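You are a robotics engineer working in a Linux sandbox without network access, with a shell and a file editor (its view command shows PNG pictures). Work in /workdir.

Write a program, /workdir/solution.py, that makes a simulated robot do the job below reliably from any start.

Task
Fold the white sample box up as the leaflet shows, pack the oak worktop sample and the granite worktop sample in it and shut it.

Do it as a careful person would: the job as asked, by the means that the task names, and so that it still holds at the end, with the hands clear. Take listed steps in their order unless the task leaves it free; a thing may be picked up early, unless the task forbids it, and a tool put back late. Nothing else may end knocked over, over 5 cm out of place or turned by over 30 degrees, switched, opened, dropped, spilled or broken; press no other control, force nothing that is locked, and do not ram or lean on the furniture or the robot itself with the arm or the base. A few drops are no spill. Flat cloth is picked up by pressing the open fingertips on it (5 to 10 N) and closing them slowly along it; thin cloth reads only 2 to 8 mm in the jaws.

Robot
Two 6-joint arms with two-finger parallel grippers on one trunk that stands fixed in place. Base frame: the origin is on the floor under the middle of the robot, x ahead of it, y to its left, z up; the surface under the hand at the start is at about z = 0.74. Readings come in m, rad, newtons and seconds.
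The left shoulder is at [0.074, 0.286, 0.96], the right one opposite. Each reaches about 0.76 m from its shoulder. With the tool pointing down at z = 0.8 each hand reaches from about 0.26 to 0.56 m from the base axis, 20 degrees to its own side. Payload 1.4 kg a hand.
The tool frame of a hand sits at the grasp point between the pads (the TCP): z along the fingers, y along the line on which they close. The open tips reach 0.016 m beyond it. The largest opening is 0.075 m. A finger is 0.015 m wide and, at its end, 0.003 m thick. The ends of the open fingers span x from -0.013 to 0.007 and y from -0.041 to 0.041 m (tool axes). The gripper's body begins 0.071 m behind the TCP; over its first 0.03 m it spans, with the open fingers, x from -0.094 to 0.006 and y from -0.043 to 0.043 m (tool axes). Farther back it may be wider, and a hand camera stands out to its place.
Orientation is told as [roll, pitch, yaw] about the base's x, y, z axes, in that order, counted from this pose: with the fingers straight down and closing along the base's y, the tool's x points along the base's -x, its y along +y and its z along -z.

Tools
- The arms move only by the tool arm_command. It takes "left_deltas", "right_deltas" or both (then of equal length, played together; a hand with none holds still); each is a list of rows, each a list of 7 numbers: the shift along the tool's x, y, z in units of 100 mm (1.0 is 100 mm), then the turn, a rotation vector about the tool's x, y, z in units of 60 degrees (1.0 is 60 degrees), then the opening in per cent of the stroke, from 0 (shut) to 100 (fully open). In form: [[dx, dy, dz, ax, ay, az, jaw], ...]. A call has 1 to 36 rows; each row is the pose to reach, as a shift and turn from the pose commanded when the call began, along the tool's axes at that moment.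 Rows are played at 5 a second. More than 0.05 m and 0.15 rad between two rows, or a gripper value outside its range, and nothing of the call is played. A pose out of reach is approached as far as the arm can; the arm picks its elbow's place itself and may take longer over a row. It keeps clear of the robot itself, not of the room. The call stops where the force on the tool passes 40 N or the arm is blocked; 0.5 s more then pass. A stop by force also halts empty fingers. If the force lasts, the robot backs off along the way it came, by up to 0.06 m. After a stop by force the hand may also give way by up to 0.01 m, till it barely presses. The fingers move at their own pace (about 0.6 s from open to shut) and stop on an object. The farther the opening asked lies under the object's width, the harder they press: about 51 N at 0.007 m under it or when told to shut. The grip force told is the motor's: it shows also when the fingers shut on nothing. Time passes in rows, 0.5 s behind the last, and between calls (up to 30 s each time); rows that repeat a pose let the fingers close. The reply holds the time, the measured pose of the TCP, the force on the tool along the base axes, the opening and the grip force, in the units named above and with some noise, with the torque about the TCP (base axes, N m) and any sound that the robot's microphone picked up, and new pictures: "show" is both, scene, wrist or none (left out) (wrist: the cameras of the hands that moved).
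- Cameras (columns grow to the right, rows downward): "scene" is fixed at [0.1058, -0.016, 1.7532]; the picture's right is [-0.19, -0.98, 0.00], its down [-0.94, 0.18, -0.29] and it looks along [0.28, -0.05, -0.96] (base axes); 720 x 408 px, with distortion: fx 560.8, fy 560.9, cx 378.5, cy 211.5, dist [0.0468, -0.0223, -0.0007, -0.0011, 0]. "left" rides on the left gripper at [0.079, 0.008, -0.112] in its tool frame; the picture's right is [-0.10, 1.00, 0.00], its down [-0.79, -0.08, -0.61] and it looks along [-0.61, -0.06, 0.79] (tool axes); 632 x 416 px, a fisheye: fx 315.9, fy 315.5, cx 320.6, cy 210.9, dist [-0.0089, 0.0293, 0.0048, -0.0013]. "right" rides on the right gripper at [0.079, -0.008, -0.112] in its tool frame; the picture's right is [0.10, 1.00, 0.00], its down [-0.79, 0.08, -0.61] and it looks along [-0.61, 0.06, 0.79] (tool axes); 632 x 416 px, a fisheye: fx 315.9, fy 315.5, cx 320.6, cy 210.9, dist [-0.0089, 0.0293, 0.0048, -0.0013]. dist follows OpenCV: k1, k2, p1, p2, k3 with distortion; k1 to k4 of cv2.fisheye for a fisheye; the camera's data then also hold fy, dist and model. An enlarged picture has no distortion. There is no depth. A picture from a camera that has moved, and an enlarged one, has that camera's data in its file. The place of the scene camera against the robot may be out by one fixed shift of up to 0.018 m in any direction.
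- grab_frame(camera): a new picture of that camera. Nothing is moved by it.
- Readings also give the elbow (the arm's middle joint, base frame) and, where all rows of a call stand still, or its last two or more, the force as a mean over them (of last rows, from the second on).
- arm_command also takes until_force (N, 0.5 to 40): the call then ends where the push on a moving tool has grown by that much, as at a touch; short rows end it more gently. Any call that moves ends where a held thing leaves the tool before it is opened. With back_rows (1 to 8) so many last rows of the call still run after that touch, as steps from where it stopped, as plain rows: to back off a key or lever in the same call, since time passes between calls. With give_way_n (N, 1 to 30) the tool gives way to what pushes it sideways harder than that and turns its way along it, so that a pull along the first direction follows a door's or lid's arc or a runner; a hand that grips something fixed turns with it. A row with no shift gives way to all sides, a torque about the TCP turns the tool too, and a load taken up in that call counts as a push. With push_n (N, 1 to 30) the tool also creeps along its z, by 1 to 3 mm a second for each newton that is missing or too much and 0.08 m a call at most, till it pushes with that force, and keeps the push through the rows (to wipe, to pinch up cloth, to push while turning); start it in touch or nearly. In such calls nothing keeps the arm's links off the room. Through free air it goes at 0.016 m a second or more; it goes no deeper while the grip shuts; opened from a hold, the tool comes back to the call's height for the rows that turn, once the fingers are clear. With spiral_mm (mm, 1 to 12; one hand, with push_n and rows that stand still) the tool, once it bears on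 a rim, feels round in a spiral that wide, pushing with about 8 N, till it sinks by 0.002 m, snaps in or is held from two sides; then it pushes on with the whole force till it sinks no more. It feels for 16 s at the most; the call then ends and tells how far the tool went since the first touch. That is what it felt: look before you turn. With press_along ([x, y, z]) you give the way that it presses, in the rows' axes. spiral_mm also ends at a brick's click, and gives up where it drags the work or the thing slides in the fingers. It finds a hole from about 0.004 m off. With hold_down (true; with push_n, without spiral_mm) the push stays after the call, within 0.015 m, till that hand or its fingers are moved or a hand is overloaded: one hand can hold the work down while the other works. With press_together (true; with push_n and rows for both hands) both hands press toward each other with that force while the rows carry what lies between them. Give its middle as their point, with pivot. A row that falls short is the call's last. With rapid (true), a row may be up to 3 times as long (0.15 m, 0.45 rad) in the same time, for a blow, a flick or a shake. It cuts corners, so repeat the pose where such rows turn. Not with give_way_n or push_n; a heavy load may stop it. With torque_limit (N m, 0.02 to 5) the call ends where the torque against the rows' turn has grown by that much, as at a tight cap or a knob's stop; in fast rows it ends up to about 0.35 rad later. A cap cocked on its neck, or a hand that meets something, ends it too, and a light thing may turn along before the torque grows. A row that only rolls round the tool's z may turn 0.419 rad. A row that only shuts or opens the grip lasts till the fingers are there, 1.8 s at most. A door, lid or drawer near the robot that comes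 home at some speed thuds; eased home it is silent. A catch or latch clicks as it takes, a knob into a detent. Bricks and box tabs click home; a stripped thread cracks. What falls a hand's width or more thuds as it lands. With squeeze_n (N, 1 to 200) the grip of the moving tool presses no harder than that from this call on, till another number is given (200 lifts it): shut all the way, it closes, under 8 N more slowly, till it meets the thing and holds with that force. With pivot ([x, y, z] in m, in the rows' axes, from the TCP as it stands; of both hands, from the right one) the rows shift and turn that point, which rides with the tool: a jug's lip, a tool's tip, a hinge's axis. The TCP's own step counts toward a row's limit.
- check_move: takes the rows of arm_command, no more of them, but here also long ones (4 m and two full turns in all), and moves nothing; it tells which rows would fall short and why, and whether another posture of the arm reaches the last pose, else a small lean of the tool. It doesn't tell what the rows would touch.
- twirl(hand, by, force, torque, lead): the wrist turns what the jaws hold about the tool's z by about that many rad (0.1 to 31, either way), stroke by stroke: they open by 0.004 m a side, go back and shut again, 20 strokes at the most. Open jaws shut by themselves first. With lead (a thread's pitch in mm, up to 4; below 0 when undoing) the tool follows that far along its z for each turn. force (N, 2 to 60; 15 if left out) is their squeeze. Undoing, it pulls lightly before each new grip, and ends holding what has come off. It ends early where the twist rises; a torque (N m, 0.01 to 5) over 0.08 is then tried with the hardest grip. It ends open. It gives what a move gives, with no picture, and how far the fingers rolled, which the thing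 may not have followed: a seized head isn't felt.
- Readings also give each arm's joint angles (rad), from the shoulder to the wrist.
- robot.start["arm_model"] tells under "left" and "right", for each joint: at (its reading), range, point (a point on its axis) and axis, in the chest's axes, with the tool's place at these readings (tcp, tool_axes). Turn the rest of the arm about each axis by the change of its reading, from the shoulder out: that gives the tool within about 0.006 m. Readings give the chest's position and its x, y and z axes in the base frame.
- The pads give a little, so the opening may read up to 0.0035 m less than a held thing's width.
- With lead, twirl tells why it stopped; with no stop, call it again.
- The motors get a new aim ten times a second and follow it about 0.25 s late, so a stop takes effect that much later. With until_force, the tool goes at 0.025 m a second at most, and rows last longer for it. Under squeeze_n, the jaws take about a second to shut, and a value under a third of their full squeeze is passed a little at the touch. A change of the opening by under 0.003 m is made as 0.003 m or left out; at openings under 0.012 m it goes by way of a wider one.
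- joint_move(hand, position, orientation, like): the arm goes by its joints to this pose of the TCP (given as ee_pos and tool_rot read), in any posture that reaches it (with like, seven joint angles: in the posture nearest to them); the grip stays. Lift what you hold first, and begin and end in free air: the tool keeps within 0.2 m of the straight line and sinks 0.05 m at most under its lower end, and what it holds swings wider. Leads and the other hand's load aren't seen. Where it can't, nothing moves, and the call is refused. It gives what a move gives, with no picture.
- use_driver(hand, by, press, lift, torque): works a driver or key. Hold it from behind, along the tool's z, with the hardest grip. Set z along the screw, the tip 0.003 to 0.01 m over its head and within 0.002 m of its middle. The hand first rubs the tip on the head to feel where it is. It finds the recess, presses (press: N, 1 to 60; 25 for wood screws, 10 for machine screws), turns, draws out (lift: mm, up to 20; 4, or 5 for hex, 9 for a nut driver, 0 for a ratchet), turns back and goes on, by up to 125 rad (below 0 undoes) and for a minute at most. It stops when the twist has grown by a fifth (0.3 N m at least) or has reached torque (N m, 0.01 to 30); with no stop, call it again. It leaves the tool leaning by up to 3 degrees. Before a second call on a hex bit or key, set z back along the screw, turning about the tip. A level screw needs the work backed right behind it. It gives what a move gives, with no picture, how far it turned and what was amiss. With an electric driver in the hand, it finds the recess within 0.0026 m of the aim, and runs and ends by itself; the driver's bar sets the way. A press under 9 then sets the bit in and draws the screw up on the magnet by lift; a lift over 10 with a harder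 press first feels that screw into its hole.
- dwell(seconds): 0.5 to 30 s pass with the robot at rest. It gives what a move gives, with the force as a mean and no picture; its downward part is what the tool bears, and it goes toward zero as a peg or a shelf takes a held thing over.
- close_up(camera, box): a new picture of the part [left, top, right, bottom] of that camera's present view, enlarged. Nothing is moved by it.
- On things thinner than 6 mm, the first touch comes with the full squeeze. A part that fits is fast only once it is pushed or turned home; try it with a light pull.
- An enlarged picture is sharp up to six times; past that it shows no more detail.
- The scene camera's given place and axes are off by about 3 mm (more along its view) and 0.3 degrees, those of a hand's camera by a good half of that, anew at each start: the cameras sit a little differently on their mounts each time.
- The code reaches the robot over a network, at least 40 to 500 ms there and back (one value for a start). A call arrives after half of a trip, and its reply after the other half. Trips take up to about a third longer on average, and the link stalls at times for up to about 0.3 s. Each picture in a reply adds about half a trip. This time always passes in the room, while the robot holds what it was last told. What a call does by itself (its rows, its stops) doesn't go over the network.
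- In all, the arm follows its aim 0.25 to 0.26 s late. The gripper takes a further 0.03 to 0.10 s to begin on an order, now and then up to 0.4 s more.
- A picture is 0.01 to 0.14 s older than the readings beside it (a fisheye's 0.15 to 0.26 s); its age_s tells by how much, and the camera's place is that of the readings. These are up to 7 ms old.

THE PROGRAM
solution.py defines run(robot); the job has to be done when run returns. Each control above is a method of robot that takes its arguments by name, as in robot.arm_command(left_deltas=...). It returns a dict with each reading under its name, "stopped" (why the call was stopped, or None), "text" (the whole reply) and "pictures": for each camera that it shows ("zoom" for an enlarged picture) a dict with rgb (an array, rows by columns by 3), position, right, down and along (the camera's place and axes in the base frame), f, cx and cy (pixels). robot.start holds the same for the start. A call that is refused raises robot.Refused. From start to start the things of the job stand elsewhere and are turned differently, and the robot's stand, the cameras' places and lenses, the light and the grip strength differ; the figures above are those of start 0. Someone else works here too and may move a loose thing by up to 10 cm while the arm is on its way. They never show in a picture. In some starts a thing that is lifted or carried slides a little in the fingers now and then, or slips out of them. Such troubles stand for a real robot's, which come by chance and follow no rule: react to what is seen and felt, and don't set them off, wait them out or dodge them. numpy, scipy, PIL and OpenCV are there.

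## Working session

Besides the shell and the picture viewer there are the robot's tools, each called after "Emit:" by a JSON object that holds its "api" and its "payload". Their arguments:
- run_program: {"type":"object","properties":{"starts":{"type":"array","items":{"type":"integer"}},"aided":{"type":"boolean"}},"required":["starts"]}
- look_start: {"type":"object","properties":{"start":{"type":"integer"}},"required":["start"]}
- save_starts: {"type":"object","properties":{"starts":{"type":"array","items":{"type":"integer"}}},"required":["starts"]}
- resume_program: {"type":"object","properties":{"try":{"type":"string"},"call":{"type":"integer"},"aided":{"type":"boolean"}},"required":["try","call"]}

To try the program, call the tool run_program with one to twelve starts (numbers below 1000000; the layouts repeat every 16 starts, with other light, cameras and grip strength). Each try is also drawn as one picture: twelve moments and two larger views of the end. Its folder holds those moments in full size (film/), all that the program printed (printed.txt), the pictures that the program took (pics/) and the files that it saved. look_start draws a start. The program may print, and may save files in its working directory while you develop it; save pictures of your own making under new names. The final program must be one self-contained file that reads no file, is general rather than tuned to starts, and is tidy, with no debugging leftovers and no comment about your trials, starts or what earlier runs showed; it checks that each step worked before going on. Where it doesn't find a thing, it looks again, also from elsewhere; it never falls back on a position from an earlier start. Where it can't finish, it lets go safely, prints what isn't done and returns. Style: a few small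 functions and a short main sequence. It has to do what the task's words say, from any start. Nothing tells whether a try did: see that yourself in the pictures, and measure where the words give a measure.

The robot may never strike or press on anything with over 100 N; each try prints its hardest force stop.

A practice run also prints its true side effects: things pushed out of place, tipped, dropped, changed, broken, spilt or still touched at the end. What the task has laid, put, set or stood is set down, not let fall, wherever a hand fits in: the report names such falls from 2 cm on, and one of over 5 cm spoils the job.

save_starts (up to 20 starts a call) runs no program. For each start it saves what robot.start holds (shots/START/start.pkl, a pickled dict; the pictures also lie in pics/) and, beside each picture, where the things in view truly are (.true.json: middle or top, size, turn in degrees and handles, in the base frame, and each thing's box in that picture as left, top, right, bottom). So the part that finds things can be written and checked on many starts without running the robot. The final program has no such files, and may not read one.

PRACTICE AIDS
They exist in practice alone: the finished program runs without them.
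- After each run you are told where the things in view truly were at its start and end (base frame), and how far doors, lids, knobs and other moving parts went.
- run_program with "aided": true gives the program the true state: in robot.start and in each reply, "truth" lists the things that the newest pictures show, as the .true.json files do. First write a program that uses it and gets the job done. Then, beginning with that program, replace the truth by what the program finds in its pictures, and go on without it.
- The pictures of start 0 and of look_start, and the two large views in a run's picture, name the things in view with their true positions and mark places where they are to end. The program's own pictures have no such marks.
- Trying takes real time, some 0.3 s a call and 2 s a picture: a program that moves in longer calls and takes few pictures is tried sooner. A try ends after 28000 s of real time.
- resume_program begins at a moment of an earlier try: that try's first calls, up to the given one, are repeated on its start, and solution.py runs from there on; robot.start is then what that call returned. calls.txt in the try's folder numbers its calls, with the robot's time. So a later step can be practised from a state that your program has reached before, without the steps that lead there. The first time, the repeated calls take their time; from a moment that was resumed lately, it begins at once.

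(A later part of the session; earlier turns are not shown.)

```bash
cd /workdir; cat src/k_samples.py src/j_lid.py src/h_touch.py
```

```text
# --------------------------------------------------------------- the samples

SAMPLE_LOOKOUTS = ((0.45, 0.36), (0.45, 0.5), (0.45, 0.16), (0.58, 0.3), (0.33, 0.3))
GRIP_HEIGHT = 0.019
# A place for a sample: x, y and yaw, the height of what it lies on there, and its drawback.
Spot = namedtuple('Spot', 'place height cost')


def sight_samples(rig, view, names):
    """Note the named samples that a picture shows, and the bare table; returns the names found."""
    table, (foot, right, left) = ground(view), rig.leaflet
    rig.bare |= table.seen & (table.paler < 0.13) & (table.brighter > -0.6)
    x, y = np.moveaxis(PLAN, -1, 0)
    allowed = (x > rig.table_edge) & (abs(y) < 0.65) & ~((x > foot) & (y > right) & (y < left))
    found = []
    for name in names:
        score, place = spot_sample(name, view, allowed)
        if score > 0.55:
            rig.samples[name] = place
            found.append(name)
    return found


def find_samples(rig, names):
    """Look for the samples, first where they last were, then all over the table."""
    missing = list(names)
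    spots = [rig.samples.pop(name)[:2] for name in names if name in rig.samples]
    for x, y in spots + [(x, y * side) for x, y in SAMPLE_LOOKOUTS for side in (1, -1)]:
        arm = rig.arms[int(y < 0)]
        park(arm.other)
        with contextlib.suppress(Setback):
            view = face(arm, np.array([x, y, TABLE]), 0.38, (-60, -90, -30, 0))
            missing = [name for name in missing if name not in sight_samples(rig, view, [name])]
        if not missing:
            return
    raise Unfinished(f'the {missing[0]} sample was not found')


def footprint(place):
    corners = np.array(list(itertools.product(np.linspace(-0.5, 0.5, 5), (-0.5, 0, 0.5), [0]))) * SAMPLE
    return corners @ about(UP, place[2]).T + [*place[:2], TABLE]


def on_box(box, place):
    """A sample's outline in the box's own millimetres."""
    return (footprint(place) - box.centre) @ box.axes / MM


def packed(rig, name):
    return (abs(on_box(rig.box, rig.samples[name])[:, :2]) < (92, 82)).all()


def work_place(rig):
    """The box at the place where both hands can best work on it."""
    room = 0.182 if rig.box.angles['near side'] > 70 else 0.15
    x, side = min(max(0.395, rig.table_edge + 0.06), rig.leaflet[0] - room), rig.box.lid_side
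    return Box(x, -0.035 * side, 90 - 87 * side, rig.box.angles)


def in_the_way(rig, place, margin=0):
    """Whether a sample here would be met by the hands at their work, or by the box on its way there."""
    goal = work_place(rig)
    x, y, _ = on_box(goal, place).T
    if ((abs(x) < np.where(y > -230, 165, 100) + margin) & (y > -340 - margin) & (y < 345 + margin)).any():
        return True
    way = [rig.box.shifted((goal.place - rig.box.place) * share).surface()[:, :2] for share in np.linspace(0, 1, 5)]
    return np.linalg.norm(np.vstack(way)[:, None] - footprint(place)[:, :2], axis=2).min() < (22 + margin) * MM


def side_spots(rig, name):
    """Places on the bare table, out of the way, the nearest first."""
    table = cv2.erode(cv2.morphologyEx(np.uint8(rig.bare), cv2.MORPH_CLOSE, np.ones((21, 21))), np.ones((35, 35)))
    here, others = rig.samples[name], [place for other, place in rig.samples.items() if other != name]
    spots = []
    for x, y in itertools.product(np.arange(0.34, 0.51, 0.04), np.sign(here[1]) * np.arange(0.38, 0.53, 0.02)):
        cell = np.int32(np.round(([x, y] - PLAN[0, 0]) / CELL))
        if table[tuple(cell)] and all(np.hypot(*(place[:2] - (x, y))) > 0.14 for place in others):
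            spots += [Spot(np.array([x, y, yaw]), 0, np.hypot(*(here[:2] - (x, y))) + abs(x - 0.42) + abs(yaw - 90) / 900)
                       for yaw in (90, 45, 135, 0) if not in_the_way(rig, (x, y, yaw), 15)]
    return sorted(spots, key=lambda spot: spot.cost)[:6]


def box_spots(rig, name):
    """The free half of the box."""
    box = rig.box
    taken = [on_box(box, place)[:, 0].mean() for other, place in rig.samples.items() if other != name and packed(rig, other)]
    far = taken[0] < 0 if taken else (rig.samples[name][1] - box.place[1]) * box.lid_side < 0
    return [Spot(np.r_[box.at(36 if far else -36, 4, 0)[:2], box.place[2] + 90], CARD * MM, 0)]


def sample_goal(place, height, turn, lean):
    R = about(UP, place[2] + turn) @ about([0, 1, 0], lean) @ DOWN
    return Goal(np.array([*place[:2], TABLE + height + GRIP_HEIGHT]), R, tip=TCP)


def carry_path(start, end, points):
    """Goals from one place to another, as low as the things between allow."""
    turn = rotation_vector(end.R @ start.R.T)
    shares = np.linspace(0, 1, int(np.linalg.norm(end.point - start.point) / 0.04) + 2)
    line = start.point + shares[:, None] * (end.point - start.point)
    near = np.linalg.norm(line[:, None, :2] - points[:, :2], axis=2) < 0.1
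    heights = np.maximum(np.where(near, points[:, 2], 0).max(1, initial=0) + 0.018, TABLE + 0.016) + GRIP_HEIGHT
    return [Goal(np.r_[point[:2], height], rotation(turn * share) @ start.R, tip=TCP)
            for point, height, share in zip(line, heights, shares)]


def plan_carry(rig, name, spots):
    """Choose the arm, the spot and the grip, in which the jaws may square the sample up by a twist."""
    here = rig.samples[name]
    points = obstacles(rig, without=name)

    def options():
        for spot, lean, twist, turn, end_turn in itertools.product(
                spots, (0, -15, 15, -30, 30, -45, 45), (0, -12, 12, -24, 24), (0, 180), (0, 180)):
            start, end = sample_goal(here, 0, turn + twist, lean), sample_goal(spot.place, spot.height, end_turn, lean)
            turning = np.linalg.norm(rotation_vector(end.R @ start.R.T))
            stations = [(goal, points) for goal in (start.up(0.07), start, end, end.up(0.08), *carry_path(start, end, points))]
            for arm in rig.arms:
                yield Option(arm, (spot, turn + twist, end_turn, lean),
                             spot.cost + abs(lean) / 60 + abs(twist) / 30 + turning / 10, stations)

    return choose(options())


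def drag_sample(rig, name):
    """Press on a sample that cannot be gripped where it lies, and drag it towards the middle of its hand's reach."""
    here, points = np.r_[rig.samples[name][:2], TABLE + SAMPLE[2]], obstacles(rig, without=name)
    arm = rig.arms[int(here[1] < 0)]
    way, outward = (unit(span * [1, 1, 0]) for span in ([0.42, 0.42 * arm.side, 0] - here, here - shoulder(arm.side)))

    def options():
        for lean, spin in itertools.product((0, 20, 35, 50), (0, 90, 180, 270)):
            R = frame(outward * sin(lean) - UP * cos(lean), outward) @ about(UP, spin)
            start = Goal(here, R, 0, tip=leading(R, -UP))
            path = start.up(0.05), start, start.moved(0.07 * way), start.moved(0.07 * way).up(0.05)
            yield Option(arm, path, lean / 100, [(goal, points) for goal in path])

    above, start, end, clear = choose(options()).choice
    park(arm.other)
    travel(arm, above)
    arm.move(*touch_down(start, 6), end.but(push=-6 * UP + 2 * way, rows=10), Goal(rows=2), clear)


def hover_over(rig, name, spots):
    """Bring the open hand over a sample, and follow it if it has been moved meanwhile."""
    for _ in range(6):
        planned = rig.samples[name]
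        try:
            option = plan_carry(rig, name, spots(rig, name))
        except NoWay:
            drag_sample(rig, name)
            find_samples(rig, [name])
            continue
        park(option.arm.other)
        travel(option.arm, option.stations[0][0].but(jaw=OPEN))
        if not sight_samples(rig, option.arm.look(), [name]):
            find_samples(rig, [name])
            continue
        change = rig.samples[name] - planned
        if np.linalg.norm(change[:2]) < 0.02 and abs(sin(change[2])) < 0.14:
            rig.samples[name][2] -= 180 * round(change[2] / 180)
            return option
    raise Setback('the hand could not be brought over the sample')


def carry_sample(rig, name, spots):
    """Pick a sample up, carry it low to one of the spots and set it down."""
    option = hover_over(rig, name, spots)
    arm, (spot, turn, end_turn, lean) = option.arm, option.choice
    start, end = sample_goal(rig.samples[name], 0, turn, lean), sample_goal(spot.place, spot.height, end_turn, lean)
    path = carry_path(start, end, obstacles(rig, without=name))
    arm.move(start.up(0.03), start.but(rows=3), Goal(), Goal(jaw=0), Goal(rows=3))
    if not 44 < arm.opening() < 56:
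        raise Setback('the fingers missed the sample')
    weight = UP * {'oak': 0.7, 'granite': 2.7}[name]
    try:
        arm.move(*(goal.but(push=weight) for goal in path), Goal(push=weight, rows=2), carrying=True)
        if arm.opening() < 44:
            raise Setback('the sample slipped out')
        arm.move(end.up(0.01).but(push=weight, rows=3), end.up(-3 * MM).but(push=-UP, rows=3), Goal(push=-UP),
                 carrying=True)
    finally:
        rig.samples[name] = np.r_[arm.pose()[0][:2], spot.place[2]]
    arm.move(Goal(jaw=63), Goal(rows=2), end.up(0.1))


# ------------------------------------------------------------------- the lid

def hold_floor(rig, busy):
    park(rig.lid_arm)
    hold(rig.front_arm, [(0, 10, 3), (0, -10, 3)], 14, -1, (45, 38, 52), busy)


def lift_lid(rig, goal=60):
    """Lift the flat lid by a wing, far enough for the fingers to get under it afterwards."""
    arm, rest = rig.lid_arm, 0.6 * (goal - 22)
    shapes = [rig.box.folded({'back': angle}) for angle in (*np.linspace(0, goal, 5), rest)]
    option = choose(option for name, s in (('near wing', -1), ('far wing', 1)) for option in grip_options(
        arm, shapes, name, [(113 * s, 238)], (-s, 0), [skew * s for skew in (35, 50, 20, 60)],
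        lambda skew, flip: abs(abs(skew) - 40) / 100))
    hold_floor(rig, sweep(option))
    pose = take(option, {}, 34)
    there = [pose({'back': angle}).but(push=rig.box.way(0, -sin(angle), cos(angle)))
             for angle in np.linspace(0, goal, 9)[1:]]
    back = [pose({'back': angle}) for angle in np.linspace(goal, rest, 5)[1:]]
    arm.move(*there, there[-1].but(push=1.3 * there[-1].push, rows=3), *back, *letting_go(back[-1], 30))
    lift_off(rig.front_arm)


def push_goal(box, back, lid, heading, spin, gap=0):
    """The pose in which the shut fingertips push the lid from behind, or wait a gap short of it."""
    point, axes = box.folded({'back': back, 'lid': lid}).on('lid', 0, 247.7, -1.4 - gap)
    lean, way = np.interp(back + lid, (40, 90, 180), (72, 62, 30)), box.way(sin(heading), -cos(heading), 0)
    R = frame(way * sin(lean) - UP * cos(lean), box.way(-cos(heading), -sin(heading), 0)) @ about(UP, spin * box.lid_side)
    return Goal(point, R, 0, 2 * axes[:, 2] * (gap == 0), 3, leading(R, axes[:, 2]))


def plan_push(rig, path):
    clouds = [obstacles(rig, {'back': back, 'lid': lid}) for back, lid in path]
    return choose(Option(rig.lid_arm, choice, abs(choice[0] - 20) / 100,
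                         [(push_goal(rig.box, *folds, *choice), points) for folds, points in zip(path, clouds)])
                  for choice in itertools.product((20, 0, 35), (0, 90, 180, 270)))


def push_lid(rig, option, path):
    """Push the lid through pairs of angles of the back and the lid."""
    arm = option.arm
    travel(arm, push_goal(rig.box, *path[0], *option.choice, 15).moved(rig.box.way(0, 0.06, 0)))
    goals = [push_goal(rig.box, *folds, *option.choice) for folds in path[1:]]
    arm.move(push_goal(rig.box, *path[0], *option.choice, 15), *goals, goals[-1].but(rows=2))


def raise_back(rig):
    """Push the back wall upright against the ears, and ease it off again."""
    path = [(rig.box.angles['back'], rig.box.angles['lid']), (50, 0), (70, 0), (91, 8)]
    option = plan_push(rig, path)
    hold_floor(rig, sweep(option))
    push_lid(rig, option, path)
    clear = push_goal(rig.box, 36, 0, *option.choice, 10)
    option.arm.move(push_goal(rig.box, 70, 0, *option.choice).but(push=None), clear,
                    clear.moved(rig.box.way(0, 0.05, 0)))
    lift_off(rig.front_arm)


def fork_goal(arm, lid, force=0, reach=60, rise=0, opening=None):
    """The pose with one fingertip on the lid and the other behind the back wall, which it keeps upright."""
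    box = arm.rig.box
    point, axes = box.folded({'back': 90, 'lid': lid}).on('lid', 0, 125.7 + reach, -1.4)
    span = point - box.at(0, 78.6, 38 + rise)
    opening = min(OPEN, opening or np.linalg.norm(span) / MM)
    across = box.way(1, 0, 0) * np.sign(box.way(1, 0, 0) @ arm.aim.R[:, 0])
    z = np.cross(across, span)
    R = frame(-np.sign(z[2]) * z, across)
    return Goal(point, R, opening, 2.5 * axes[:, 2] - box.way(0, force, 0), 4, finger(R, span, opening))


def shut_lid(rig):
    """Bring the lid down with one hand while the other steers its flap in behind the front, then press it home."""
    pusher, guide, angles = rig.lid_arm, rig.front_arm, rig.box.angles
    lid = min(angles['lid'], 42)
    path = [(angles['back'], angles['lid'])] + [(back, lid) for back in (50, 70, 90) if back > angles['back']]
    path += [(90, (lid + 42) / 2), (90, 42)]
    option = plan_push(rig, path)
    park(pusher)
    hold(guide, [(0, -75, 52)], 10, -1, (50,), sweep(option))
    push_lid(rig, option, path)
    pusher.move(fork_goal(pusher, 50, 0, 100, 30, 20), fork_goal(pusher, 56, 0, 60, 20, OPEN),
                fork_goal(pusher, 56, opening=OPEN), fork_goal(pusher, 56))
    box = rig.box

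    def flap(angle, gap=0):
        return box.folded({'back': 90, 'lid': 56, 'flap': angle}).on('flap', 0, 298.7, -1.4 - gap)[0]

    near = flap(angles['flap'], 12)
    guide.move(Goal(box.at(0, -78, 54), rows=3, tip=TIP), Goal(box.at(0, -115, 70)),
               Goal(near - box.way(0, 0.03, 0)), Goal(near))
    stages = [(56, flap(angles['flap']), 0), (56, flap(min(angles['flap'] + 20, 85)), 1.5), (56, flap(90), 3),
              (56, flap(104), 4), (64, box.at(0, -54, 80), 4), (71, box.at(0, -56, 67), 4),
              (78, box.at(0, -58, 59), 4), (80, box.at(0, -76, 60), 0)]
    for part in (stages[:4], stages[4:5], stages[5:6], stages[6:7], stages[7:]):
        rig.play({pusher: pusher.rows(*(fork_goal(pusher, lid, force) for lid, _, force in part)),
                  guide: guide.rows(*(Goal(point, push=box.way(0, force, 0), rows=4) for _, point, force in part))})
    guide.move(Goal(box.at(0, -110, 75)), Goal(box.at(0, -90, 100)), Goal(box.at(0, -50, 88)),
               Goal(box.at(0, -50, 72), rows=3), Goal(box.at(0, -52, 52), push=-4 * UP, rows=6),
               Goal(push=-12 * UP, rows=4))
    start = pusher.relax()
    pusher.move(start.moved(box.way(0, 5, 10) * MM).but(jaw=OPEN), start.up(0.06))
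    start = guide.relax()
    guide.move(start.but(rows=6), start.up(0.01).but(rows=6), start.up(0.08))


# ---------------------------------------------------- holding and gripping card

def leading(R, way):
    """The point of the shut fingertips that comes first when they move this way."""
    return TIP + np.clip(8 * R.T @ way, -1, 1) * [8, 3, 0] * MM


def finger(R, way, opening):
    """The tip of the finger that lies this way from the other."""
    return TIP + [0, np.sign(R[:, 1] @ way) * opening / 2 * MM, 0]


def touch_down(goal, force):
    """Goals that bring the tool gently down on a place and press there."""
    return goal.up(8 * MM), Goal(), goal.up(-5 * MM).but(rows=3), Goal(), goal.but(push=-UP * force, rows=3)


def hold(arm, spots, force, away, leans=(15, 25, 35, 0), busy=None, steady=False):
    """Press the box down at one of the spots with the shut fingers, the hand leaning away along its y."""
    rig, points = arm.rig, obstacles(arm.rig)

    def pose(spot, lean, heading, spin):
        way = about(UP, heading) @ rig.box.way(0, away, 0)
        R = frame(-UP * cos(lean) - way * sin(lean), way) @ about(UP, spin)
        return Goal(rig.box.at(*spot), R, 0, tip=leading(R, -UP))

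    def options():
        for choice in itertools.product(spots, leans, (0, -30, 30, -60, 60), (0, 90, 180, 270)):
            goal, (spot, lean, heading, _) = pose(*choice), choice
            cost = spots.index(spot) / 20 + abs(lean - leans[0]) / 150 + abs(heading) / 300
            cost += max(0, 1.5 * force - arm.strength(goal)) / 10
            yield Option(arm, choice, cost, [(goal.up(0.07), points), (goal, points)])

    choice = choose(options(), body(arm.other) if busy is None else busy).choice
    travel(arm, pose(*choice).up(0.07))
    align(arm, steady)
    goal = pose(*choice)
    arm.move(*touch_down(goal, min(force, 0.65 * arm.strength(goal))))


def lift_off(arm, height=0.07):
    start = arm.relax()
    arm.move(start.but(rows=4), Goal(), start.up(height))


def grip_goal(box, name, spot, into, skew, flip):
    """The pose that grips a panel at a spot, the fingers pointing into it, but for a skew."""
    point, R = box.on(name, *spot)
    way = about(UP, skew) @ [*into, 0]
    return Goal(point, frame(R @ way, R @ np.cross(way, UP) * flip), tip=TCP)


def grip_options(arm, shapes, name, spots, into, skews=(0, -15, 15, -30, 30), cost=lambda skew, flip: abs(skew) / 60):
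    """Ways to grip a panel and to keep hold of it while the box goes through these shapes."""
    clouds = [obstacles(arm.rig, box=shape) for shape in shapes]
    for spot, skew, flip in itertools.product(spots, skews, (1, -1)):
        choice = name, spot, into, skew, flip
        stations = [(grip_goal(shape, *choice), points) for shape, points in zip(shapes, clouds)]
        ends = [(goal.back(0.045), points) for goal, points in (stations[0], stations[-1])]
        yield Option(arm, choice, cost(skew, flip) + spots.index(spot) / 20, ends + stations)


def take(option, angles, jaw, steady=False):
    """Grip the card as planned, bringing it to these angles; returns the grip's pose as a function of the folds."""
    arm = option.arm

    def pose(angles):
        return grip_goal(arm.rig.box.folded(angles), *option.choice)

    def astride():
        return pose(angles).but(point=(pose(angles).point + pose({}).point) / 2, jaw=jaw)

    start = astride().back(0.045)
    travel(arm, start.up(0.04) if start.R[2, 2] > -0.8 else start)
    align(arm, steady)
    arm.move(astride().back(0.045), astride().but(rows=3), Goal(), pose(angles).but(jaw=0, rows=3), Goal(rows=3))
    if arm.opening() < 1:
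        raise Setback('the fingers missed the card')
    return pose


def letting_go(goal, jaw=32):
    """Goals that open the fingers and draw them off the card."""
    return Goal(jaw=jaw), Goal(rows=2), goal.back(0.048)


def let_go(rig):
    """After a setback: end all pushes, open the fingers and draw the hands back."""
    for arm in rig.arms:
        if parked(arm):
            continue
        start = arm.relax()
        for goals in ((start, Goal(jaw=OPEN * (arm.opening() > 1)), Goal(rows=3)),
                      (start.back(0.04).up(0.01),), (start.back(0.04).up(0.06),)):
            with contextlib.suppress(Setback):
                arm.move(*goals, squeeze_n=200)
```

```bash
cd /workdir; cat src/d_arm.py src/f_find.py
```

```text
# ------------------------------------------------------------------ the arms

class Goal(namedtuple('Goal', 'point R jaw push rows tip', defaults=(None, None, None, None, 1, None))):
    """A place for a point of the tool (tip), the tool's axes, the opening, the force to press
    with and the least number of rows. What is left out stays as it was, but a push ends."""

    @property
    def tcp(self):
        return self.point - self.R @ self.tip

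    def but(self, **changes):
        return self._replace(**changes)

    def moved(self, shift):
        return self.but(point=self.point + shift)

    def up(self, height):
        return self.moved(UP * height)

    def back(self, distance):
        return self.moved(-self.R[:, 2] * distance)


Command = namedtuple('Command', 'p R jaw')


def tool_axes(angles):
    return Rotation.from_euler('xyz', angles).as_matrix() @ DOWN


class Arm:
    """One arm, with the corrections that make its readings agree with its camera."""

    def __init__(self, rig, name):
        self.rig, self.name, self.side = rig, name, 1 if name == 'left' else -1
        self.calibration = np.zeros(18)     # joint offsets, shift and turn of the base, and of the camera
        self.fix = np.zeros(6)              # shift and turn that hold near the present pose
        self.sense = np.zeros(6)            # the way each joint last moved
        self.command = Command(*self.reading(), OPEN)
        self.aim, self.in_doubt = None, False

    @property
    def other(self):
        return next(arm for arm in self.rig.arms if arm is not self)

    def reading(self):
        return np.array(self.rig.last[self.name + '_ee_pos']), tool_axes(self.rig.last[self.name + '_tool_rot'])

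    def opening(self):
        return self.rig.last[self.name + '_opening'] / MM

    def joints(self):
        q = inverse(self.side, *self.reading())
        if q is None:
            a, s = self.rig.last[self.name + '_joint angles'], self.side
            q = np.array([-s * a[0], a[1], a[3] - np.pi / 2, a[4], s * (a[5] - np.pi / 2), -s * a[6]])
        return q

    def chain(self, q=None):
        return true_chain(self.side, self.calibration, self.joints() if q is None else q)

    def pose(self, tip=TCP):
        chain = self.chain()
        R = rotation(self.fix[3:]) @ chain.R
        return chain.p + self.fix[:3] + R @ tip, R

    def posture(self, p, R):
        """The joint readings at which the tool truly has this pose, or None."""
        base, level = shoulder(self.side), rotation(-self.calibration[9:12])
        q = inverse(self.side, base + level @ (p - self.fix[:3] - self.calibration[6:9] - base),
                    level @ rotation(-self.fix[3:]) @ R)
        return q - self.calibration[:6] if q is not None and joint_room(q - self.calibration[:6]) > 0 else None

    def strength(self, goal):
        """About the hardest that the tool can press down at a goal."""
        q = self.posture(goal.tcp, goal.R)
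        if q is None:
            return 0
        J = jacobian(self.chain(q), goal.tcp)
        return 0.185 / np.linalg.norm(J / STIFFNESS @ J[2])

    def give(self, goal, q):
        """How far the soft joints must be sent past a posture for the tool to press as a goal says."""
        chain = forward(self.side, q)
        give = goal.push @ jacobian(chain, chain.p + chain.R @ goal.tip) / STIFFNESS
        return give * min(1, 0.185 / (1e-9 + np.linalg.norm(forward(self.side, q + give).p - chain.p)))

    def command_for(self, goal, previous):
        """The pose to ask for so that the tool gets to a goal in spite of friction and load, and its posture."""
        q = self.posture(goal.tcp, goal.R)
        if q is None:
            raise Setback('a pose is out of reach')
        self.sense = np.where(abs(q - previous) > 3e-4, np.clip((q - previous) / 0.002, -1, 1), self.sense)
        return Command(*forward(self.side, q + STICTION * self.sense + self.give(goal, q))[:2], goal.jaw), q

    def rows(self, *goals):
        start = self.aim or Goal(*self.pose(), self.command.jaw, np.zeros(3), 1, TCP)
        rows, q = [], self.joints()
        for goal in goals:
            kept = start.but(push=np.zeros(3))
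            goal = Goal(*(old if new is None else new for old, new in zip(kept, goal)))
            turn = rotation_vector(goal.R @ start.R.T)
            count = int(np.ceil(max(goal.rows, np.linalg.norm(goal.point - start.point) / 0.02,
                                    np.linalg.norm(turn) / 0.1, np.linalg.norm(goal.push - start.push) / 5) - 1e-6))
            for share in np.arange(1, count + 1) / count:
                between = Goal(*(a + (b - a) * share for a, b in zip(start, goal)))
                command, q = self.command_for(between.but(R=rotation(turn * share) @ start.R), q)
                rows.append(command)
            start = goal
        self.aim = start
        return rows

    def move(self, *goals, **options):
        self.rig.play({self: self.rows(*goals)}, **options)

    def relax(self):
        """Take the place that the hand has got to as its aim; returns a goal that ends its push."""
        push = self.aim.push if self.aim else np.zeros(3)
        self.aim = Goal(*self.pose(), self.command.jaw, push, 1, TCP)
        return self.aim.but(push=None, jaw=None, rows=3)

    def swing(self, q):
        """Go to a posture by the joints."""
        p, R = forward(self.side, q)[:2]
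        like = [-self.side * q[0], q[1], 0, q[2] + np.pi / 2, q[3], self.side * q[4] + np.pi / 2, -self.side * q[5]]
        self.rig.call('joint_move', hand=self.name, position=p.tolist(), like=[float(a) for a in like],
                      orientation=Rotation.from_matrix(R @ DOWN).as_euler('xyz').tolist())
        self.command = Command(p, R, self.command.jaw)

    def outline(self):
        """Clouds of points whose hulls cover the fingers and the rest of the hand."""
        p, R = self.pose()
        fingers = [(FINGER + [0, self.opening() * MM / 2, 0]) * [1, s, 1] for s in (1, -1)]
        return [points @ R.T + p for points in fingers + [corners(block[None]) for block in PALM]]

    def camera(self, picture):
        """Place and axes of the camera in the tool frame, as the robot tells them."""
        p, R = self.reading()
        return R.T @ (picture['position'] - p), R.T @ np.c_[picture['right'], picture['down'], picture['along']]

    def look(self):
        picture = self.rig.call('grab_frame', camera=self.name)['pictures'][self.name]
        self.fix = np.zeros(6)
        mount = self.camera(picture)
        eye, axes, pivot = true_camera(self.side, self.calibration, self.joints(), mount)
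        view = View(picture, eye, axes, pivot, self.outline()[:3] + self.other.outline())
        view.joints, view.mount = self.joints(), mount
        return view


def true_chain(side, calibration, q):
    chain, base, tilt = forward(side, q + calibration[:6]), shoulder(side), rotation(calibration[9:12])
    points = (np.vstack([chain.p, chain.points]) - base) @ tilt.T + base + calibration[6:9]
    return Chain(points[0], tilt @ chain.R, points[1:], chain.axes @ tilt.T)


def true_camera(side, calibration, q, mount):
    p, R = true_chain(side, calibration, q)[:2]
    return p + R @ (mount[0] + calibration[12:15]), R @ rotation(calibration[15:]) @ mount[1], p


def short_steps(start, rows):
    """Rows (a command for each arm) cut up so that none is too long for the robot."""
    steps = []
    for row in rows:
        turns = [rotation_vector(b.R @ a.R.T) for a, b in zip(start, row)]
        count = int(np.ceil(max(1, *(np.linalg.norm(b.p - a.p) / 0.048 for a, b in zip(start, row)),
                                *(np.linalg.norm(turn) / 0.145 for turn in turns))))
        steps += [[Command(a.p + (b.p - a.p) * share, rotation(turn * share) @ a.R, b.jaw)
                   for a, b, turn in zip(start, row, turns)] for share in np.arange(1, count + 1) / count]
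        start = row
    return steps


def delta(start, to):
    shift, turn = start.R.T @ (to.p - start.p) * 10, rotation_vector(start.R.T @ to.R) * 3 / np.pi
    return [*shift.tolist(), *turn.tolist(), float(np.clip(100 * to.jaw / OPEN, 0, 100))]


class Rig:
    """The robot, and what is known of the things on the table."""

    def __init__(self, robot):
        self.robot, self.last = robot, robot.start
        self.arms = Arm(self, 'left'), Arm(self, 'right')
        self.box = None
        self.samples = {}
        self.table_edge, self.leaflet = 0.1, (0.52, -0.5, 0.5)
        self.bare = np.zeros(PLAN.shape[:2], bool)
        self.clicked = False

    @property
    def lid_arm(self):
        return self.arms[self.box.lid_side < 0]

    @property
    def front_arm(self):
        return self.lid_arm.other

    def call(self, tool, **arguments):
        try:
            reply = getattr(self.robot, tool)(**arguments)
        except self.robot.Refused as refusal:
            raise Setback(f'refused: {refusal}') from None
        if 'left_ee_pos' in reply:
            self.last = reply
        self.clicked |= bool(re.search(r'heard.*click', reply['text']))
        return reply

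    def play(self, paths, pressing=False, carrying=False, **options):
        """Play the arms' rows together. A stop is a setback unless the hand is meant to press hard."""
        todo = [[paths[arm][min(i, len(paths[arm]) - 1)] if arm in paths else arm.command for arm in self.arms]
                for i in range(max(map(len, paths.values())))]
        moving, slips = list(paths), 0
        while todo:
            rows = short_steps([arm.command for arm in self.arms], todo)
            now, todo = rows[:36], rows[36:]
            deltas = {arm.name + '_deltas': [delta(arm.command, row[k]) for row in now]
                      for k, arm in enumerate(self.arms) if arm in moving}
            reply = self.call('arm_command', show='none', **deltas, **options)
            stop, short = reply['stopped'] or '', 'out of reach' in reply['text']
            for arm, command in zip(self.arms, now[-1]):
                halted = stop or short and arm in moving
                arm.command = Command(*arm.reading(), command.jaw) if halted else command
            if 'left the tool' in stop and not carrying and slips < 4:
                todo = rows[max(0, int(re.search(r'row (\d+)', stop)[1]) - 2):]
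                moving, slips, options = self.arms, slips + 1, {}
            elif stop or short:
                for arm in self.arms if stop else moving:
                    arm.aim = None
                if pressing:
                    return
                raise Setback(stop or 'a pose is out of reach')


# ------------------------------------------------------------ finding things

def agreement(box, view):
    """The share of the box's edges, by their length in a picture, that it bears out; 0 if it shows too few."""
    edges, shown = visible_edges(box, view), support(box, view)
    distances = np.linalg.norm(box.carry(edges.panels, edges.points) - view.eye, axis=1)
    return np.average(shown, weights=1 / distances) if len(shown) > 40 else 0


def register(box, view, yaws):
    """Find the flat blank in a picture whose camera may be some degrees off; returns a sighting or None."""
    best = None
    for guess in [box] + locate(box, view, yaws):
        view.correct(np.zeros(6))
        _, information = refine(guess, [view], freedom=0, doubt=(0.02, 0.08), reaches=(24, 16, 12, 8, 5, 3, 2, 2))
        score = evidence(guess, [view])
        if agreement(guess, view) > 0.7 and score > 35 and (best is None or score > best[0]):
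            best = score, guess, view.error, information[3:, 3:]
    if best is None:
        return None
    view.correct(best[2])
    noise = np.linalg.inv(best[3]) + np.diag(np.repeat([1e-3, 3e-3], 3) ** 2)
    return Sighting(view, best[1], np.linalg.cholesky(np.linalg.inv(noise)).T)


Sighting = namedtuple('Sighting', 'view box weight')


def calibrate(rig, sightings):
    """Solve for both arms' errors and the blank's place from all sightings of the flat blank."""
    spread = np.tile(np.repeat([0.035, 0.035, 0.006, 0.012, 0.002, 0.003], 3), 2)

    def misses(x):
        box, result = Box(*x[36:]), [x[:36] / spread]
        for arm, calibration in zip(rig.arms, x[:36].reshape(2, 18)):
            for view, seen, weight in sightings[arm]:
                eye, axes, _ = true_camera(arm.side, calibration, view.joints, view.mount)
                back = about(UP, seen.place[2] - box.place[2])
                turn = rotation_vector(back @ axes @ view.axes.T)
                shift = back @ (eye - box.centre) + seen.centre - view.eye
                result.append(weight @ np.r_[shift + np.cross(turn, view.pivot - view.eye), turn])
        return np.concatenate(result)

    start = np.r_[rig.arms[0].calibration, rig.arms[1].calibration, rig.box.place]
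    x = least_squares(misses, start, x_scale=np.r_[spread, 0.01, 0.01, 1], loss='soft_l1', f_scale=3).x
    rig.box = Box(*x[36:])
    for arm, calibration in zip(rig.arms, x[:36].reshape(2, 18)):
        arm.calibration, arm.aim = calibration, None


LOOKOUTS = ((0.46, 0.0), (0.46, -0.18), (0.46, 0.18), (0.38, 0.0), (0.56, 0.0))
# Poses over the blank for calibration: roll, lean outwards and sideways, setback and height.
STUDIES = ((0, 0.1, 0, 0.05, 0.17), (-75, 0.3, 0.3, 0.04, 0.13), (-40, 0.7, -0.3, 0.02, 0.1),
           (0, 0.3, 0.5, 0.1, 0.09), (40, 0.7, 0.3, 0.02, 0.14), (75, 0.2, -0.4, 0.05, 0.1),
           (0, 0, -0.3, 0.12, 0.09))


def study_poses(arm):
    middle = arm.rig.box.at(0, 60, 0)
    out = unit((middle - shoulder(arm.side)) * [1, 1, 0])
    across = np.cross(UP, out) * arm.side
    for roll, lean, tilt, back, height in STUDIES:
        R = frame(out * lean + across * tilt - UP, -out * cos(roll) - across * sin(roll))
        for more in sorted(np.arange(-0.1, 0.2, 0.01), key=abs):
            p = np.maximum(middle + UP * height - out * (back + more), [0.28, -1, 0])
            if joint_room(arm.posture(p, R)) > 0.12 and clearance(arm.rig, p, R, []) > 0.02:
                yield Goal(p, R, OPEN)
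                break


def first_sighting(rig, arm):
    for x, y in LOOKOUTS:
        view = face(arm, np.array([x, y, TABLE]), 0.45)
        sighting = register(rig.box or Box(x, y, 0), view, range(-90, 270, 5))
        if sighting:
            return sighting
    raise Unfinished('the flat box was not found')


def survey(rig):
    """Find the flat blank, calibrate both arms on it and find the table's edge and the leaflet."""
    sightings = {arm: [] for arm in rig.arms}
    park(*sorted(rig.arms, key=lambda arm: -arm.side * arm.pose()[0][1]))
    for arm in rig.arms:
        sightings[arm].append(first_sighting(rig, arm))
        rig.box = rig.box or sightings[arm][0].box
        calibrate(rig, sightings)
        rig.leaflet = rig.box.surface()[:, 0].max(), -0.5, 0.5
        for goal in study_poses(arm):
            travel(arm, goal)
            sighting = register(rig.box, arm.look(), rig.box.place[2] + np.arange(-8, 9, 4))
            if sighting:
                sightings[arm].append(sighting)
                calibrate(rig, sightings)
        if len(sightings[arm]) < 4:
            raise Unfinished(f'the {arm.name} arm could not be calibrated on the flat box')
        park(arm)
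    views = []
    for arm in rig.arms:
        views.append(face(arm, np.array([0.43, 0.06 * arm.side, TABLE]), 0.4, (-90, -75)))
        park(arm)
    rig.table_edge, rig.leaflet = table_limits(views, rig.box)
```

```bash
cd /workdir; cat src/c_see.py | sed -n 60,265p; cat src/b_box.py | sed -n 1,75p
```

```text
    outward, face = np.einsum('nij,nj->ni', R[RIM_PANEL], RIM_NORMAL), R[RIM_PANEL, :, 2]
    distance = np.linalg.norm(view.eye - middle, axis=1, keepdims=True)
    sight, pixel = (view.eye - middle) / distance, distance / view.lens[0]
    nearer = np.sign((face * sight).sum(1, keepdims=True))
    facing = (outward * sight).sum(1, keepdims=True)
    across = np.cross(np.cross(outward, face), sight)
    length = np.linalg.norm(across, axis=1, keepdims=True)
    across *= np.sign((across * (outward - (facing > 0) * nearer * face)).sum(1, keepdims=True)) / length
    probe = across * (CARD / 2 * MM + 2.5 * pixel)
    targets = np.vstack([middle, middle - probe, middle + probe, middle + across * MM])
    depth = box.depths(view.eye, targets).reshape(len(p), 4, -1)
    depth[RIM_PANEL, 0, np.arange(len(RIM))] = np.inf
    front, inside, outside, beside = depth.min(0)
    shown = (front > 1 - 0.5 * MM / distance[:, 0]) & (length[:, 0] > 0.35)
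    cut = RIM_CUT & (facing * CARD * MM > 0.9 * pixel)[:, 0]
    near = shown & np.isfinite(inside) & (cut | np.isinf(outside) & np.isinf(beside))
    far = shown & np.isfinite(outside) & cut
    half = np.where(RIM_CUT[:, None], nearer * UP, np.einsum('nji,nj->ni', R[RIM_PANEL], across)) * CARD / 2 * MM
    panels = np.r_[RIM_PANEL[near], RIM_PANEL[far]]
    points = np.vstack([(RIM + half)[near], (RIM - half)[far]])
    world = box.carry(panels, points)
    pixels = view.project(world)
    along = np.cross(outward, face)
    tangent = unit(view.project(world + np.vstack([along[near], along[far]]) * MM) - pixels)
    normals = tangent[:, ::-1] * [1, -1]
    darker = view.project(world + np.vstack([across[near], -across[far]]) * MM) - pixels
    normals *= np.sign((darker * normals).sum(1, keepdims=True))
    keep = view.sees(pixels + 3 * normals) & view.sees(pixels - 3 * normals)
    return Edges(panels[keep], points[keep], pixels[keep], normals[keep])


def support(box, view):
    """For each edge point that should be seen, from 0 to 1, whether the picture shows it."""
    edges = visible_edges(box, view)
    return np.clip(view.contrast(edges.pixels, edges.normals, 1)[1].max(1) / CLEAR_EDGE, 0, 1)


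def evidence(box, views):
    return sum((support(box, view) - 0.45).sum() for view in views)


def slide(box, view):
    """The small shift and turn on the table that lays most edges on those of the picture."""
    edges = visible_edges(box, view)
    offsets, fall = view.contrast(edges.pixels, edges.normals, 40)
    shown = maximum_filter1d(np.clip(fall / CLEAR_EDGE, 0, 1), 5, axis=1)
    steps = np.diag([2 * MM, 2 * MM, 0.7])
    moves = np.array([((view.project(box.shifted(step).carry(edges.panels, edges.points)) - edges.pixels)
                       * edges.normals).sum(1) for step in steps])
    trials = np.array(list(itertools.product(range(-8, 9), repeat=3)))
    index = np.clip(np.round(2 * (trials @ moves - offsets[0])), 0, len(offsets) - 1).astype(int)
    score = shown[np.arange(len(shown)), index].sum(1) - 0.03 * (trials ** 2).sum(1)
    return trials[score.argmax()] @ steps


def match_edges(box, view, reach):
    """The edges that the picture shows nearby, moved to where it shows them."""
    edges = visible_edges(box, view)
    offsets, fall = view.contrast(edges.pixels, edges.normals, reach + 1)
    peak = (fall[:, 1:-1] > fall[:, :-2]) & (fall[:, 1:-1] >= fall[:, 2:])
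    worth = peak * np.minimum(fall[:, 1:-1], 2 * CLEAR_EDGE) * (1 - 0.5 * (offsets[1:-1] / reach) ** 2)
    k, rows = worth.argmax(1) + 1, np.arange(len(fall))
    before, here, after = fall[rows, k - 1], fall[rows, k], fall[rows, k + 1]
    offset = offsets[k] + 0.25 * (before - after) / np.minimum(before - 2 * here + after, -1e-9)
    found = Edges(edges.panels, edges.points, edges.pixels + offset[:, None] * edges.normals, edges.normals)
    return Edges(*(column[worth.max(1) > 0.4 * CLEAR_EDGE] for column in found))


def refine(box, views, loose=(), freedom=1.0, doubt=(3 * MM, 0.012), reaches=(5, 3, 2, 2)):
    """Fit the box's place, the loose folds (name and spread) and each camera's error to the pictures.

    Returns the box and the information matrix of the fit, cameras last.
    """
    start, own, names = box, 3 + len(loose), [name for name, _ in loose]
    spread = np.r_[np.array([0.02, 0.02, 6]) * freedom + 1e-7, [degrees for _, degrees in loose],
                   np.tile(np.repeat(doubt, 3), len(views))]
    x = np.r_[np.zeros(own), np.concatenate([view.error for view in views])] / spread

    def apply(x):
        value = x * spread
        for view, error in zip(views, value[own:].reshape(-1, 6)):
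            view.correct(error)
        return start.shifted(value[:3]).folded({n: start.angles[n] + v for n, v in zip(names, value[3:])})

    def misses(x):
        trial = apply(x)
        return np.concatenate([((view.project(trial.carry(e.panels, e.points)) - e.pixels) * e.normals).sum(1)
                               for view, e in zip(views, matches)])

    for reach in reaches:
        matches = [match_edges(apply(x), view, reach) for view in views]
        miss = misses(x)
        J = np.stack([(misses(x + 1e-3 * step) - miss) / 1e-3 for step in np.eye(len(x))], 1)
        change, scale = np.zeros(len(x)), max(0.7, reach / 4)
        for _ in range(6):
            weight = 0.15 / (scale ** 2 + (miss + J @ change) ** 2)
            information = J.T @ (J * weight[:, None]) + np.eye(len(x))
            change = -np.linalg.solve(information, J.T @ (weight * miss) + x)
        x = x + change
    return apply(x), information / np.outer(spread, spread)


def unfold(box, views, ranges):
    """Try the folds through their ranges, one after another, for the best evidence."""
    for name in list(ranges) * min(len(ranges), 2):
        trials = [box.folded({name: angle}) for angle in np.arange(ranges[name][0], ranges[name][1] + 1, 2.0)]
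        box = max(trials, key=lambda trial: evidence(trial, views))
    return box


CELL = 4 * MM
PLAN = np.stack(np.meshgrid(np.arange(0.06, 0.86, CELL), np.arange(-0.72, 0.72, CELL), indexing='ij'), -1)
Ground = namedtuple('Ground', 'seen paler brighter grain')


def ground(view, height=0.0):
    """The picture laid on the table's plan, its colour and brightness taken against the wood's."""
    pixels = view.project(np.dstack([PLAN, np.full(PLAN.shape[:2], TABLE + height)]))
    seen = view.sees(pixels) & (np.linalg.norm(PLAN - view.eye[:2], axis=2) < 2 * (view.eye[2] - TABLE))
    detail = np.abs(view.brightness - cv2.medianBlur(view.brightness, 5))
    chroma, brightness, grain = (view.read(image, pixels) for image in (view.chroma, view.brightness, detail))
    usable = seen & (brightness > np.percentile(brightness[seen], 80) - 0.6)
    wood = usable & (chroma < np.percentile(chroma[usable], 20) + 0.12)
    return Ground(seen, chroma - np.median(chroma[wood]), brightness - np.median(brightness[wood]), grain)


def ramp(value, low, high):
    return np.clip((value - low) / (high - low), 0, 1)


def matches(feature, seen, silhouette, yaws):
    """Places (score, x, y, yaw) where a shape is filled with the feature and its surround is not."""
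    image, found = np.float32((feature - 0.5) * seen), []
    for yaw in yaws:
        shape = silhouette(yaw)
        ring = cv2.dilate(shape, np.ones((9, 9))) - shape
        score = cv2.filter2D(image, -1, shape / shape.sum() - ring / ring.sum(), borderType=cv2.BORDER_CONSTANT)
        found.append((score.max(), *PLAN[np.unravel_index(score.argmax(), score.shape)], yaw))
    return sorted(found, reverse=True)


def box_silhouette(box, eye, yaw):
    """The box turned to this yaw, as it covers the table round its middle when seen from the eye."""
    turned = Box(*box.place[:2], yaw, box.angles)
    R, p = turned.frames()
    shape = np.zeros((201, 201), np.float32)
    for k, panel in enumerate(PANELS.values()):
        points = np.array(panel.outline) * MM @ R[k, :, :2].T + p[k]
        flat = eye + (points - eye) * (eye[2] - TABLE) / np.maximum(eye[2] - points[:, 2:], 0.05)
        cv2.fillPoly(shape, [np.int32(np.round((flat - box.centre)[:, 1::-1] / CELL + 100))], 1)
    return shape


def locate(box, view, yaws):
    """Look for the box all over a picture; returns a few likely places, the best first."""
    table = ground(view)
    card = ramp(table.paler, 0.08, 0.22) * ramp(table.brighter, -0.6, -0.3)
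    likely = []
    for _, *place in matches(card, table.seen, lambda yaw: box_silhouette(box, view.eye, yaw), yaws):
        if len(likely) < 4 and all(cos(place[2] - other.place[2]) < cos(8) for other in likely):
            likely.append(Box(*place, box.angles))
    return likely


SAMPLE = np.array([100, 52, 20]) * MM


def sample_silhouette(yaw):
    x, y, _ = np.moveaxis(np.dstack([*np.mgrid[-20:21, -20:21], np.zeros((41, 41))]) * CELL @ about(UP, yaw), -1, 0)
    return np.float32(ramp(SAMPLE[0] / 2 - abs(x), -CELL, CELL / 2) * ramp(SAMPLE[1] / 2 - abs(y), -CELL, CELL / 2))


def spot_sample(name, view, allowed):
    """The score and the place (x, y, yaw) of what looks most like the sample."""
    table = ground(view, 0.6 * SAMPLE[2])
    if name == 'oak':
        feature = ramp(-table.paler, 0.05, 0.2) * ramp(table.brighter, -1.5, -1.1)
    else:
        paler, brighter, grain = (cv2.blur(image, (3, 3)) for image in table[1:])
        feature = ramp(paler, 0.05, 0.2) * ramp(-brighter, 0.0, 0.25) * ramp(grain, 0.012, 0.03)
    score, *place = matches(feature, table.seen & allowed, sample_silhouette, range(0, 180, 3))[0]
    return score, np.array(place)


def table_limits(views, box):
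    """The x of the table's near edge, and the x and the span in y of the leaflet's foot."""
    flat = np.dstack([PLAN - box.centre[:2], np.zeros(PLAN.shape[:2])]) @ box.axes
    covered = cv2.dilate(np.uint8(panel_at(flat) >= 0), np.ones((5, 5))) > 0
    tables = [ground(view) for view in views]
    seen = sum(t.seen & ~covered for t in tables)
    bare = sum(t.seen & ~covered & (t.paler < 0.13) & (t.brighter > -0.5) for t in tables)
    x, y = PLAN[:, 0, 0], PLAN[0, :, 1]
    middle = abs(y) < 0.45
    off = (seen[:, middle].sum(1) > 30) & (2 * bare[:, middle].sum(1) < seen[:, middle].sum(1))
    edge = x[off & (x < box.centre[0])].max(initial=0.1)
    pale = np.uint8((2 * bare < seen) & (x[:, None] > box.centre[0]))
    _, labels, stats, _ = cv2.connectedComponentsWithStats(cv2.morphologyEx(pale, cv2.MORPH_OPEN, np.ones((7, 7))))
    widths = [(stats[k, cv2.CC_STAT_WIDTH], k) for k in np.unique(labels[:, abs(y - box.centre[1]) < 0.15])[1:]]
    if not widths:
        return edge, (x[-1], 0, 0)
    leaflet = labels == max(widths)[1]
    foot = x[leaflet.any(1)].min()
    span = y[leaflet[x < foot + 0.06].any(0)]
    return edge, (foot, min(span.min(), span.max() - 0.42), max(span.max(), span.min() + 0.42))


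# ------------------------------------------------------------------- the box

CARD = 2.8
Panel = namedtuple('Panel', 'parent hinge outward outline')


def rectangle(x0, x1, y0, y1):
    return [(x0, y0), (x1, y0), (x1, y1), (x0, y1)]


def symmetric(half):
    return half + [(-x, y) for x, y in half[::-1]]


def blank():
    """The panels as they lie flat, parents first."""
    inner = [(31, -181), (34, -184), (63, -184), (66, -181), (81.5, -181), (83.5, -132.3)]
    panels = {
        'floor': Panel(None, 0, (0, 0), rectangle(-86.4, 86.4, -76.5, 76.7)),
        'front': Panel('floor', 76.5, (0, -1), rectangle(-88.5, 88.5, -125.5, -76.5)),
        'top': Panel('front', 125.5, (0, -1), rectangle(-83.5, 83.5, -132.3, -125.5)),
        'inner': Panel('top', 132.3, (0, -1), symmetric(inner)),
        'back': Panel('floor', 76.7, (0, 1), rectangle(-87.5, 87.5, 76.7, 125.7)),
        'lid': Panel('back', 125.7, (0, 1), rectangle(-83, 83, 125.7, 268.7)),
        'flap': Panel('lid', 268.7, (0, 1), symmetric([(78, 268.7), (78, 271.5), (66, 312)]))}
    front_ear = [(90, -73.3), (90, -134), (124, -134), (134.5, -114), (134.5, -73.3)]
    back_ear = [(90, 73.3), (134.5, 73.3), (134.5, 112), (124, 131), (90, 131)]
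    wing = [(82.1, 133.5), (90, 134.5), (100, 141), (110, 154), (124, 178), (124, 249), (82.1, 264)]
    for where, s in (('near', -1), ('far', 1)):
        side = where + ' side'
        for name, parent, hinge, outward, outline in (
                (side, 'floor', 86.4, (s, 0), rectangle(86.4, 136.5, -74.5, 74.5)),
                (where + ' front ear', side, 73.3, (0, -1), front_ear),
                (where + ' back ear', side, 73.3, (0, 1), back_ear),
                (where + ' wing', 'lid', 82.1, (s, 0), wing)):
            panels[name] = Panel(parent, hinge, outward, [(s * x, y) for x, y in outline])
    return panels


PANELS = blank()
NAMES = list(PANELS)


def panel_map():
    """Half-millimetre raster of the flat blank that holds each panel's number."""
    raster = np.full((1200, 600), -1, np.int16)
    for k, panel in enumerate(PANELS.values()):
        cv2.fillPoly(raster, [np.int32(np.round((np.array(panel.outline) + (150, 250)) * 2))], k)
    return raster


PANEL_MAP = panel_map()


def panel_at(flat):
    column = np.clip(flat[..., 0] * 2000 + 300.5, 0, 599).astype(int)
    return PANEL_MAP[np.clip(flat[..., 1] * 2000 + 500.5, 0, 1199).astype(int), column]


def rim_points(step=5):
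    """Points round every panel: its number, place, outward normal and whether it is a cut edge."""
    found = []
    for k, (name, panel) in enumerate(PANELS.items()):
        outline = np.c_[panel.outline, np.zeros(len(panel.outline))]
        joined = [i for i, n in enumerate(NAMES) if n == panel.parent or PANELS[n].parent == name]
        sense = np.sign(cv2.contourArea(np.float32(panel.outline), True))
        for a, b in zip(outline, np.roll(outline, -1, 0)):
            normal, count = sense * np.cross(unit(b - a), UP), int(np.linalg.norm(b - a) / step)
            for i in range(count):
                point = (a + (b - a) * (i + 0.5) / count) * MM
                found.append((k, point, normal, panel_at(point + 2 * MM * normal) not in joined))
    return [np.array(column) for column in zip(*found)]


RIM_PANEL, RIM, RIM_NORMAL, RIM_CUT = rim_points()
```

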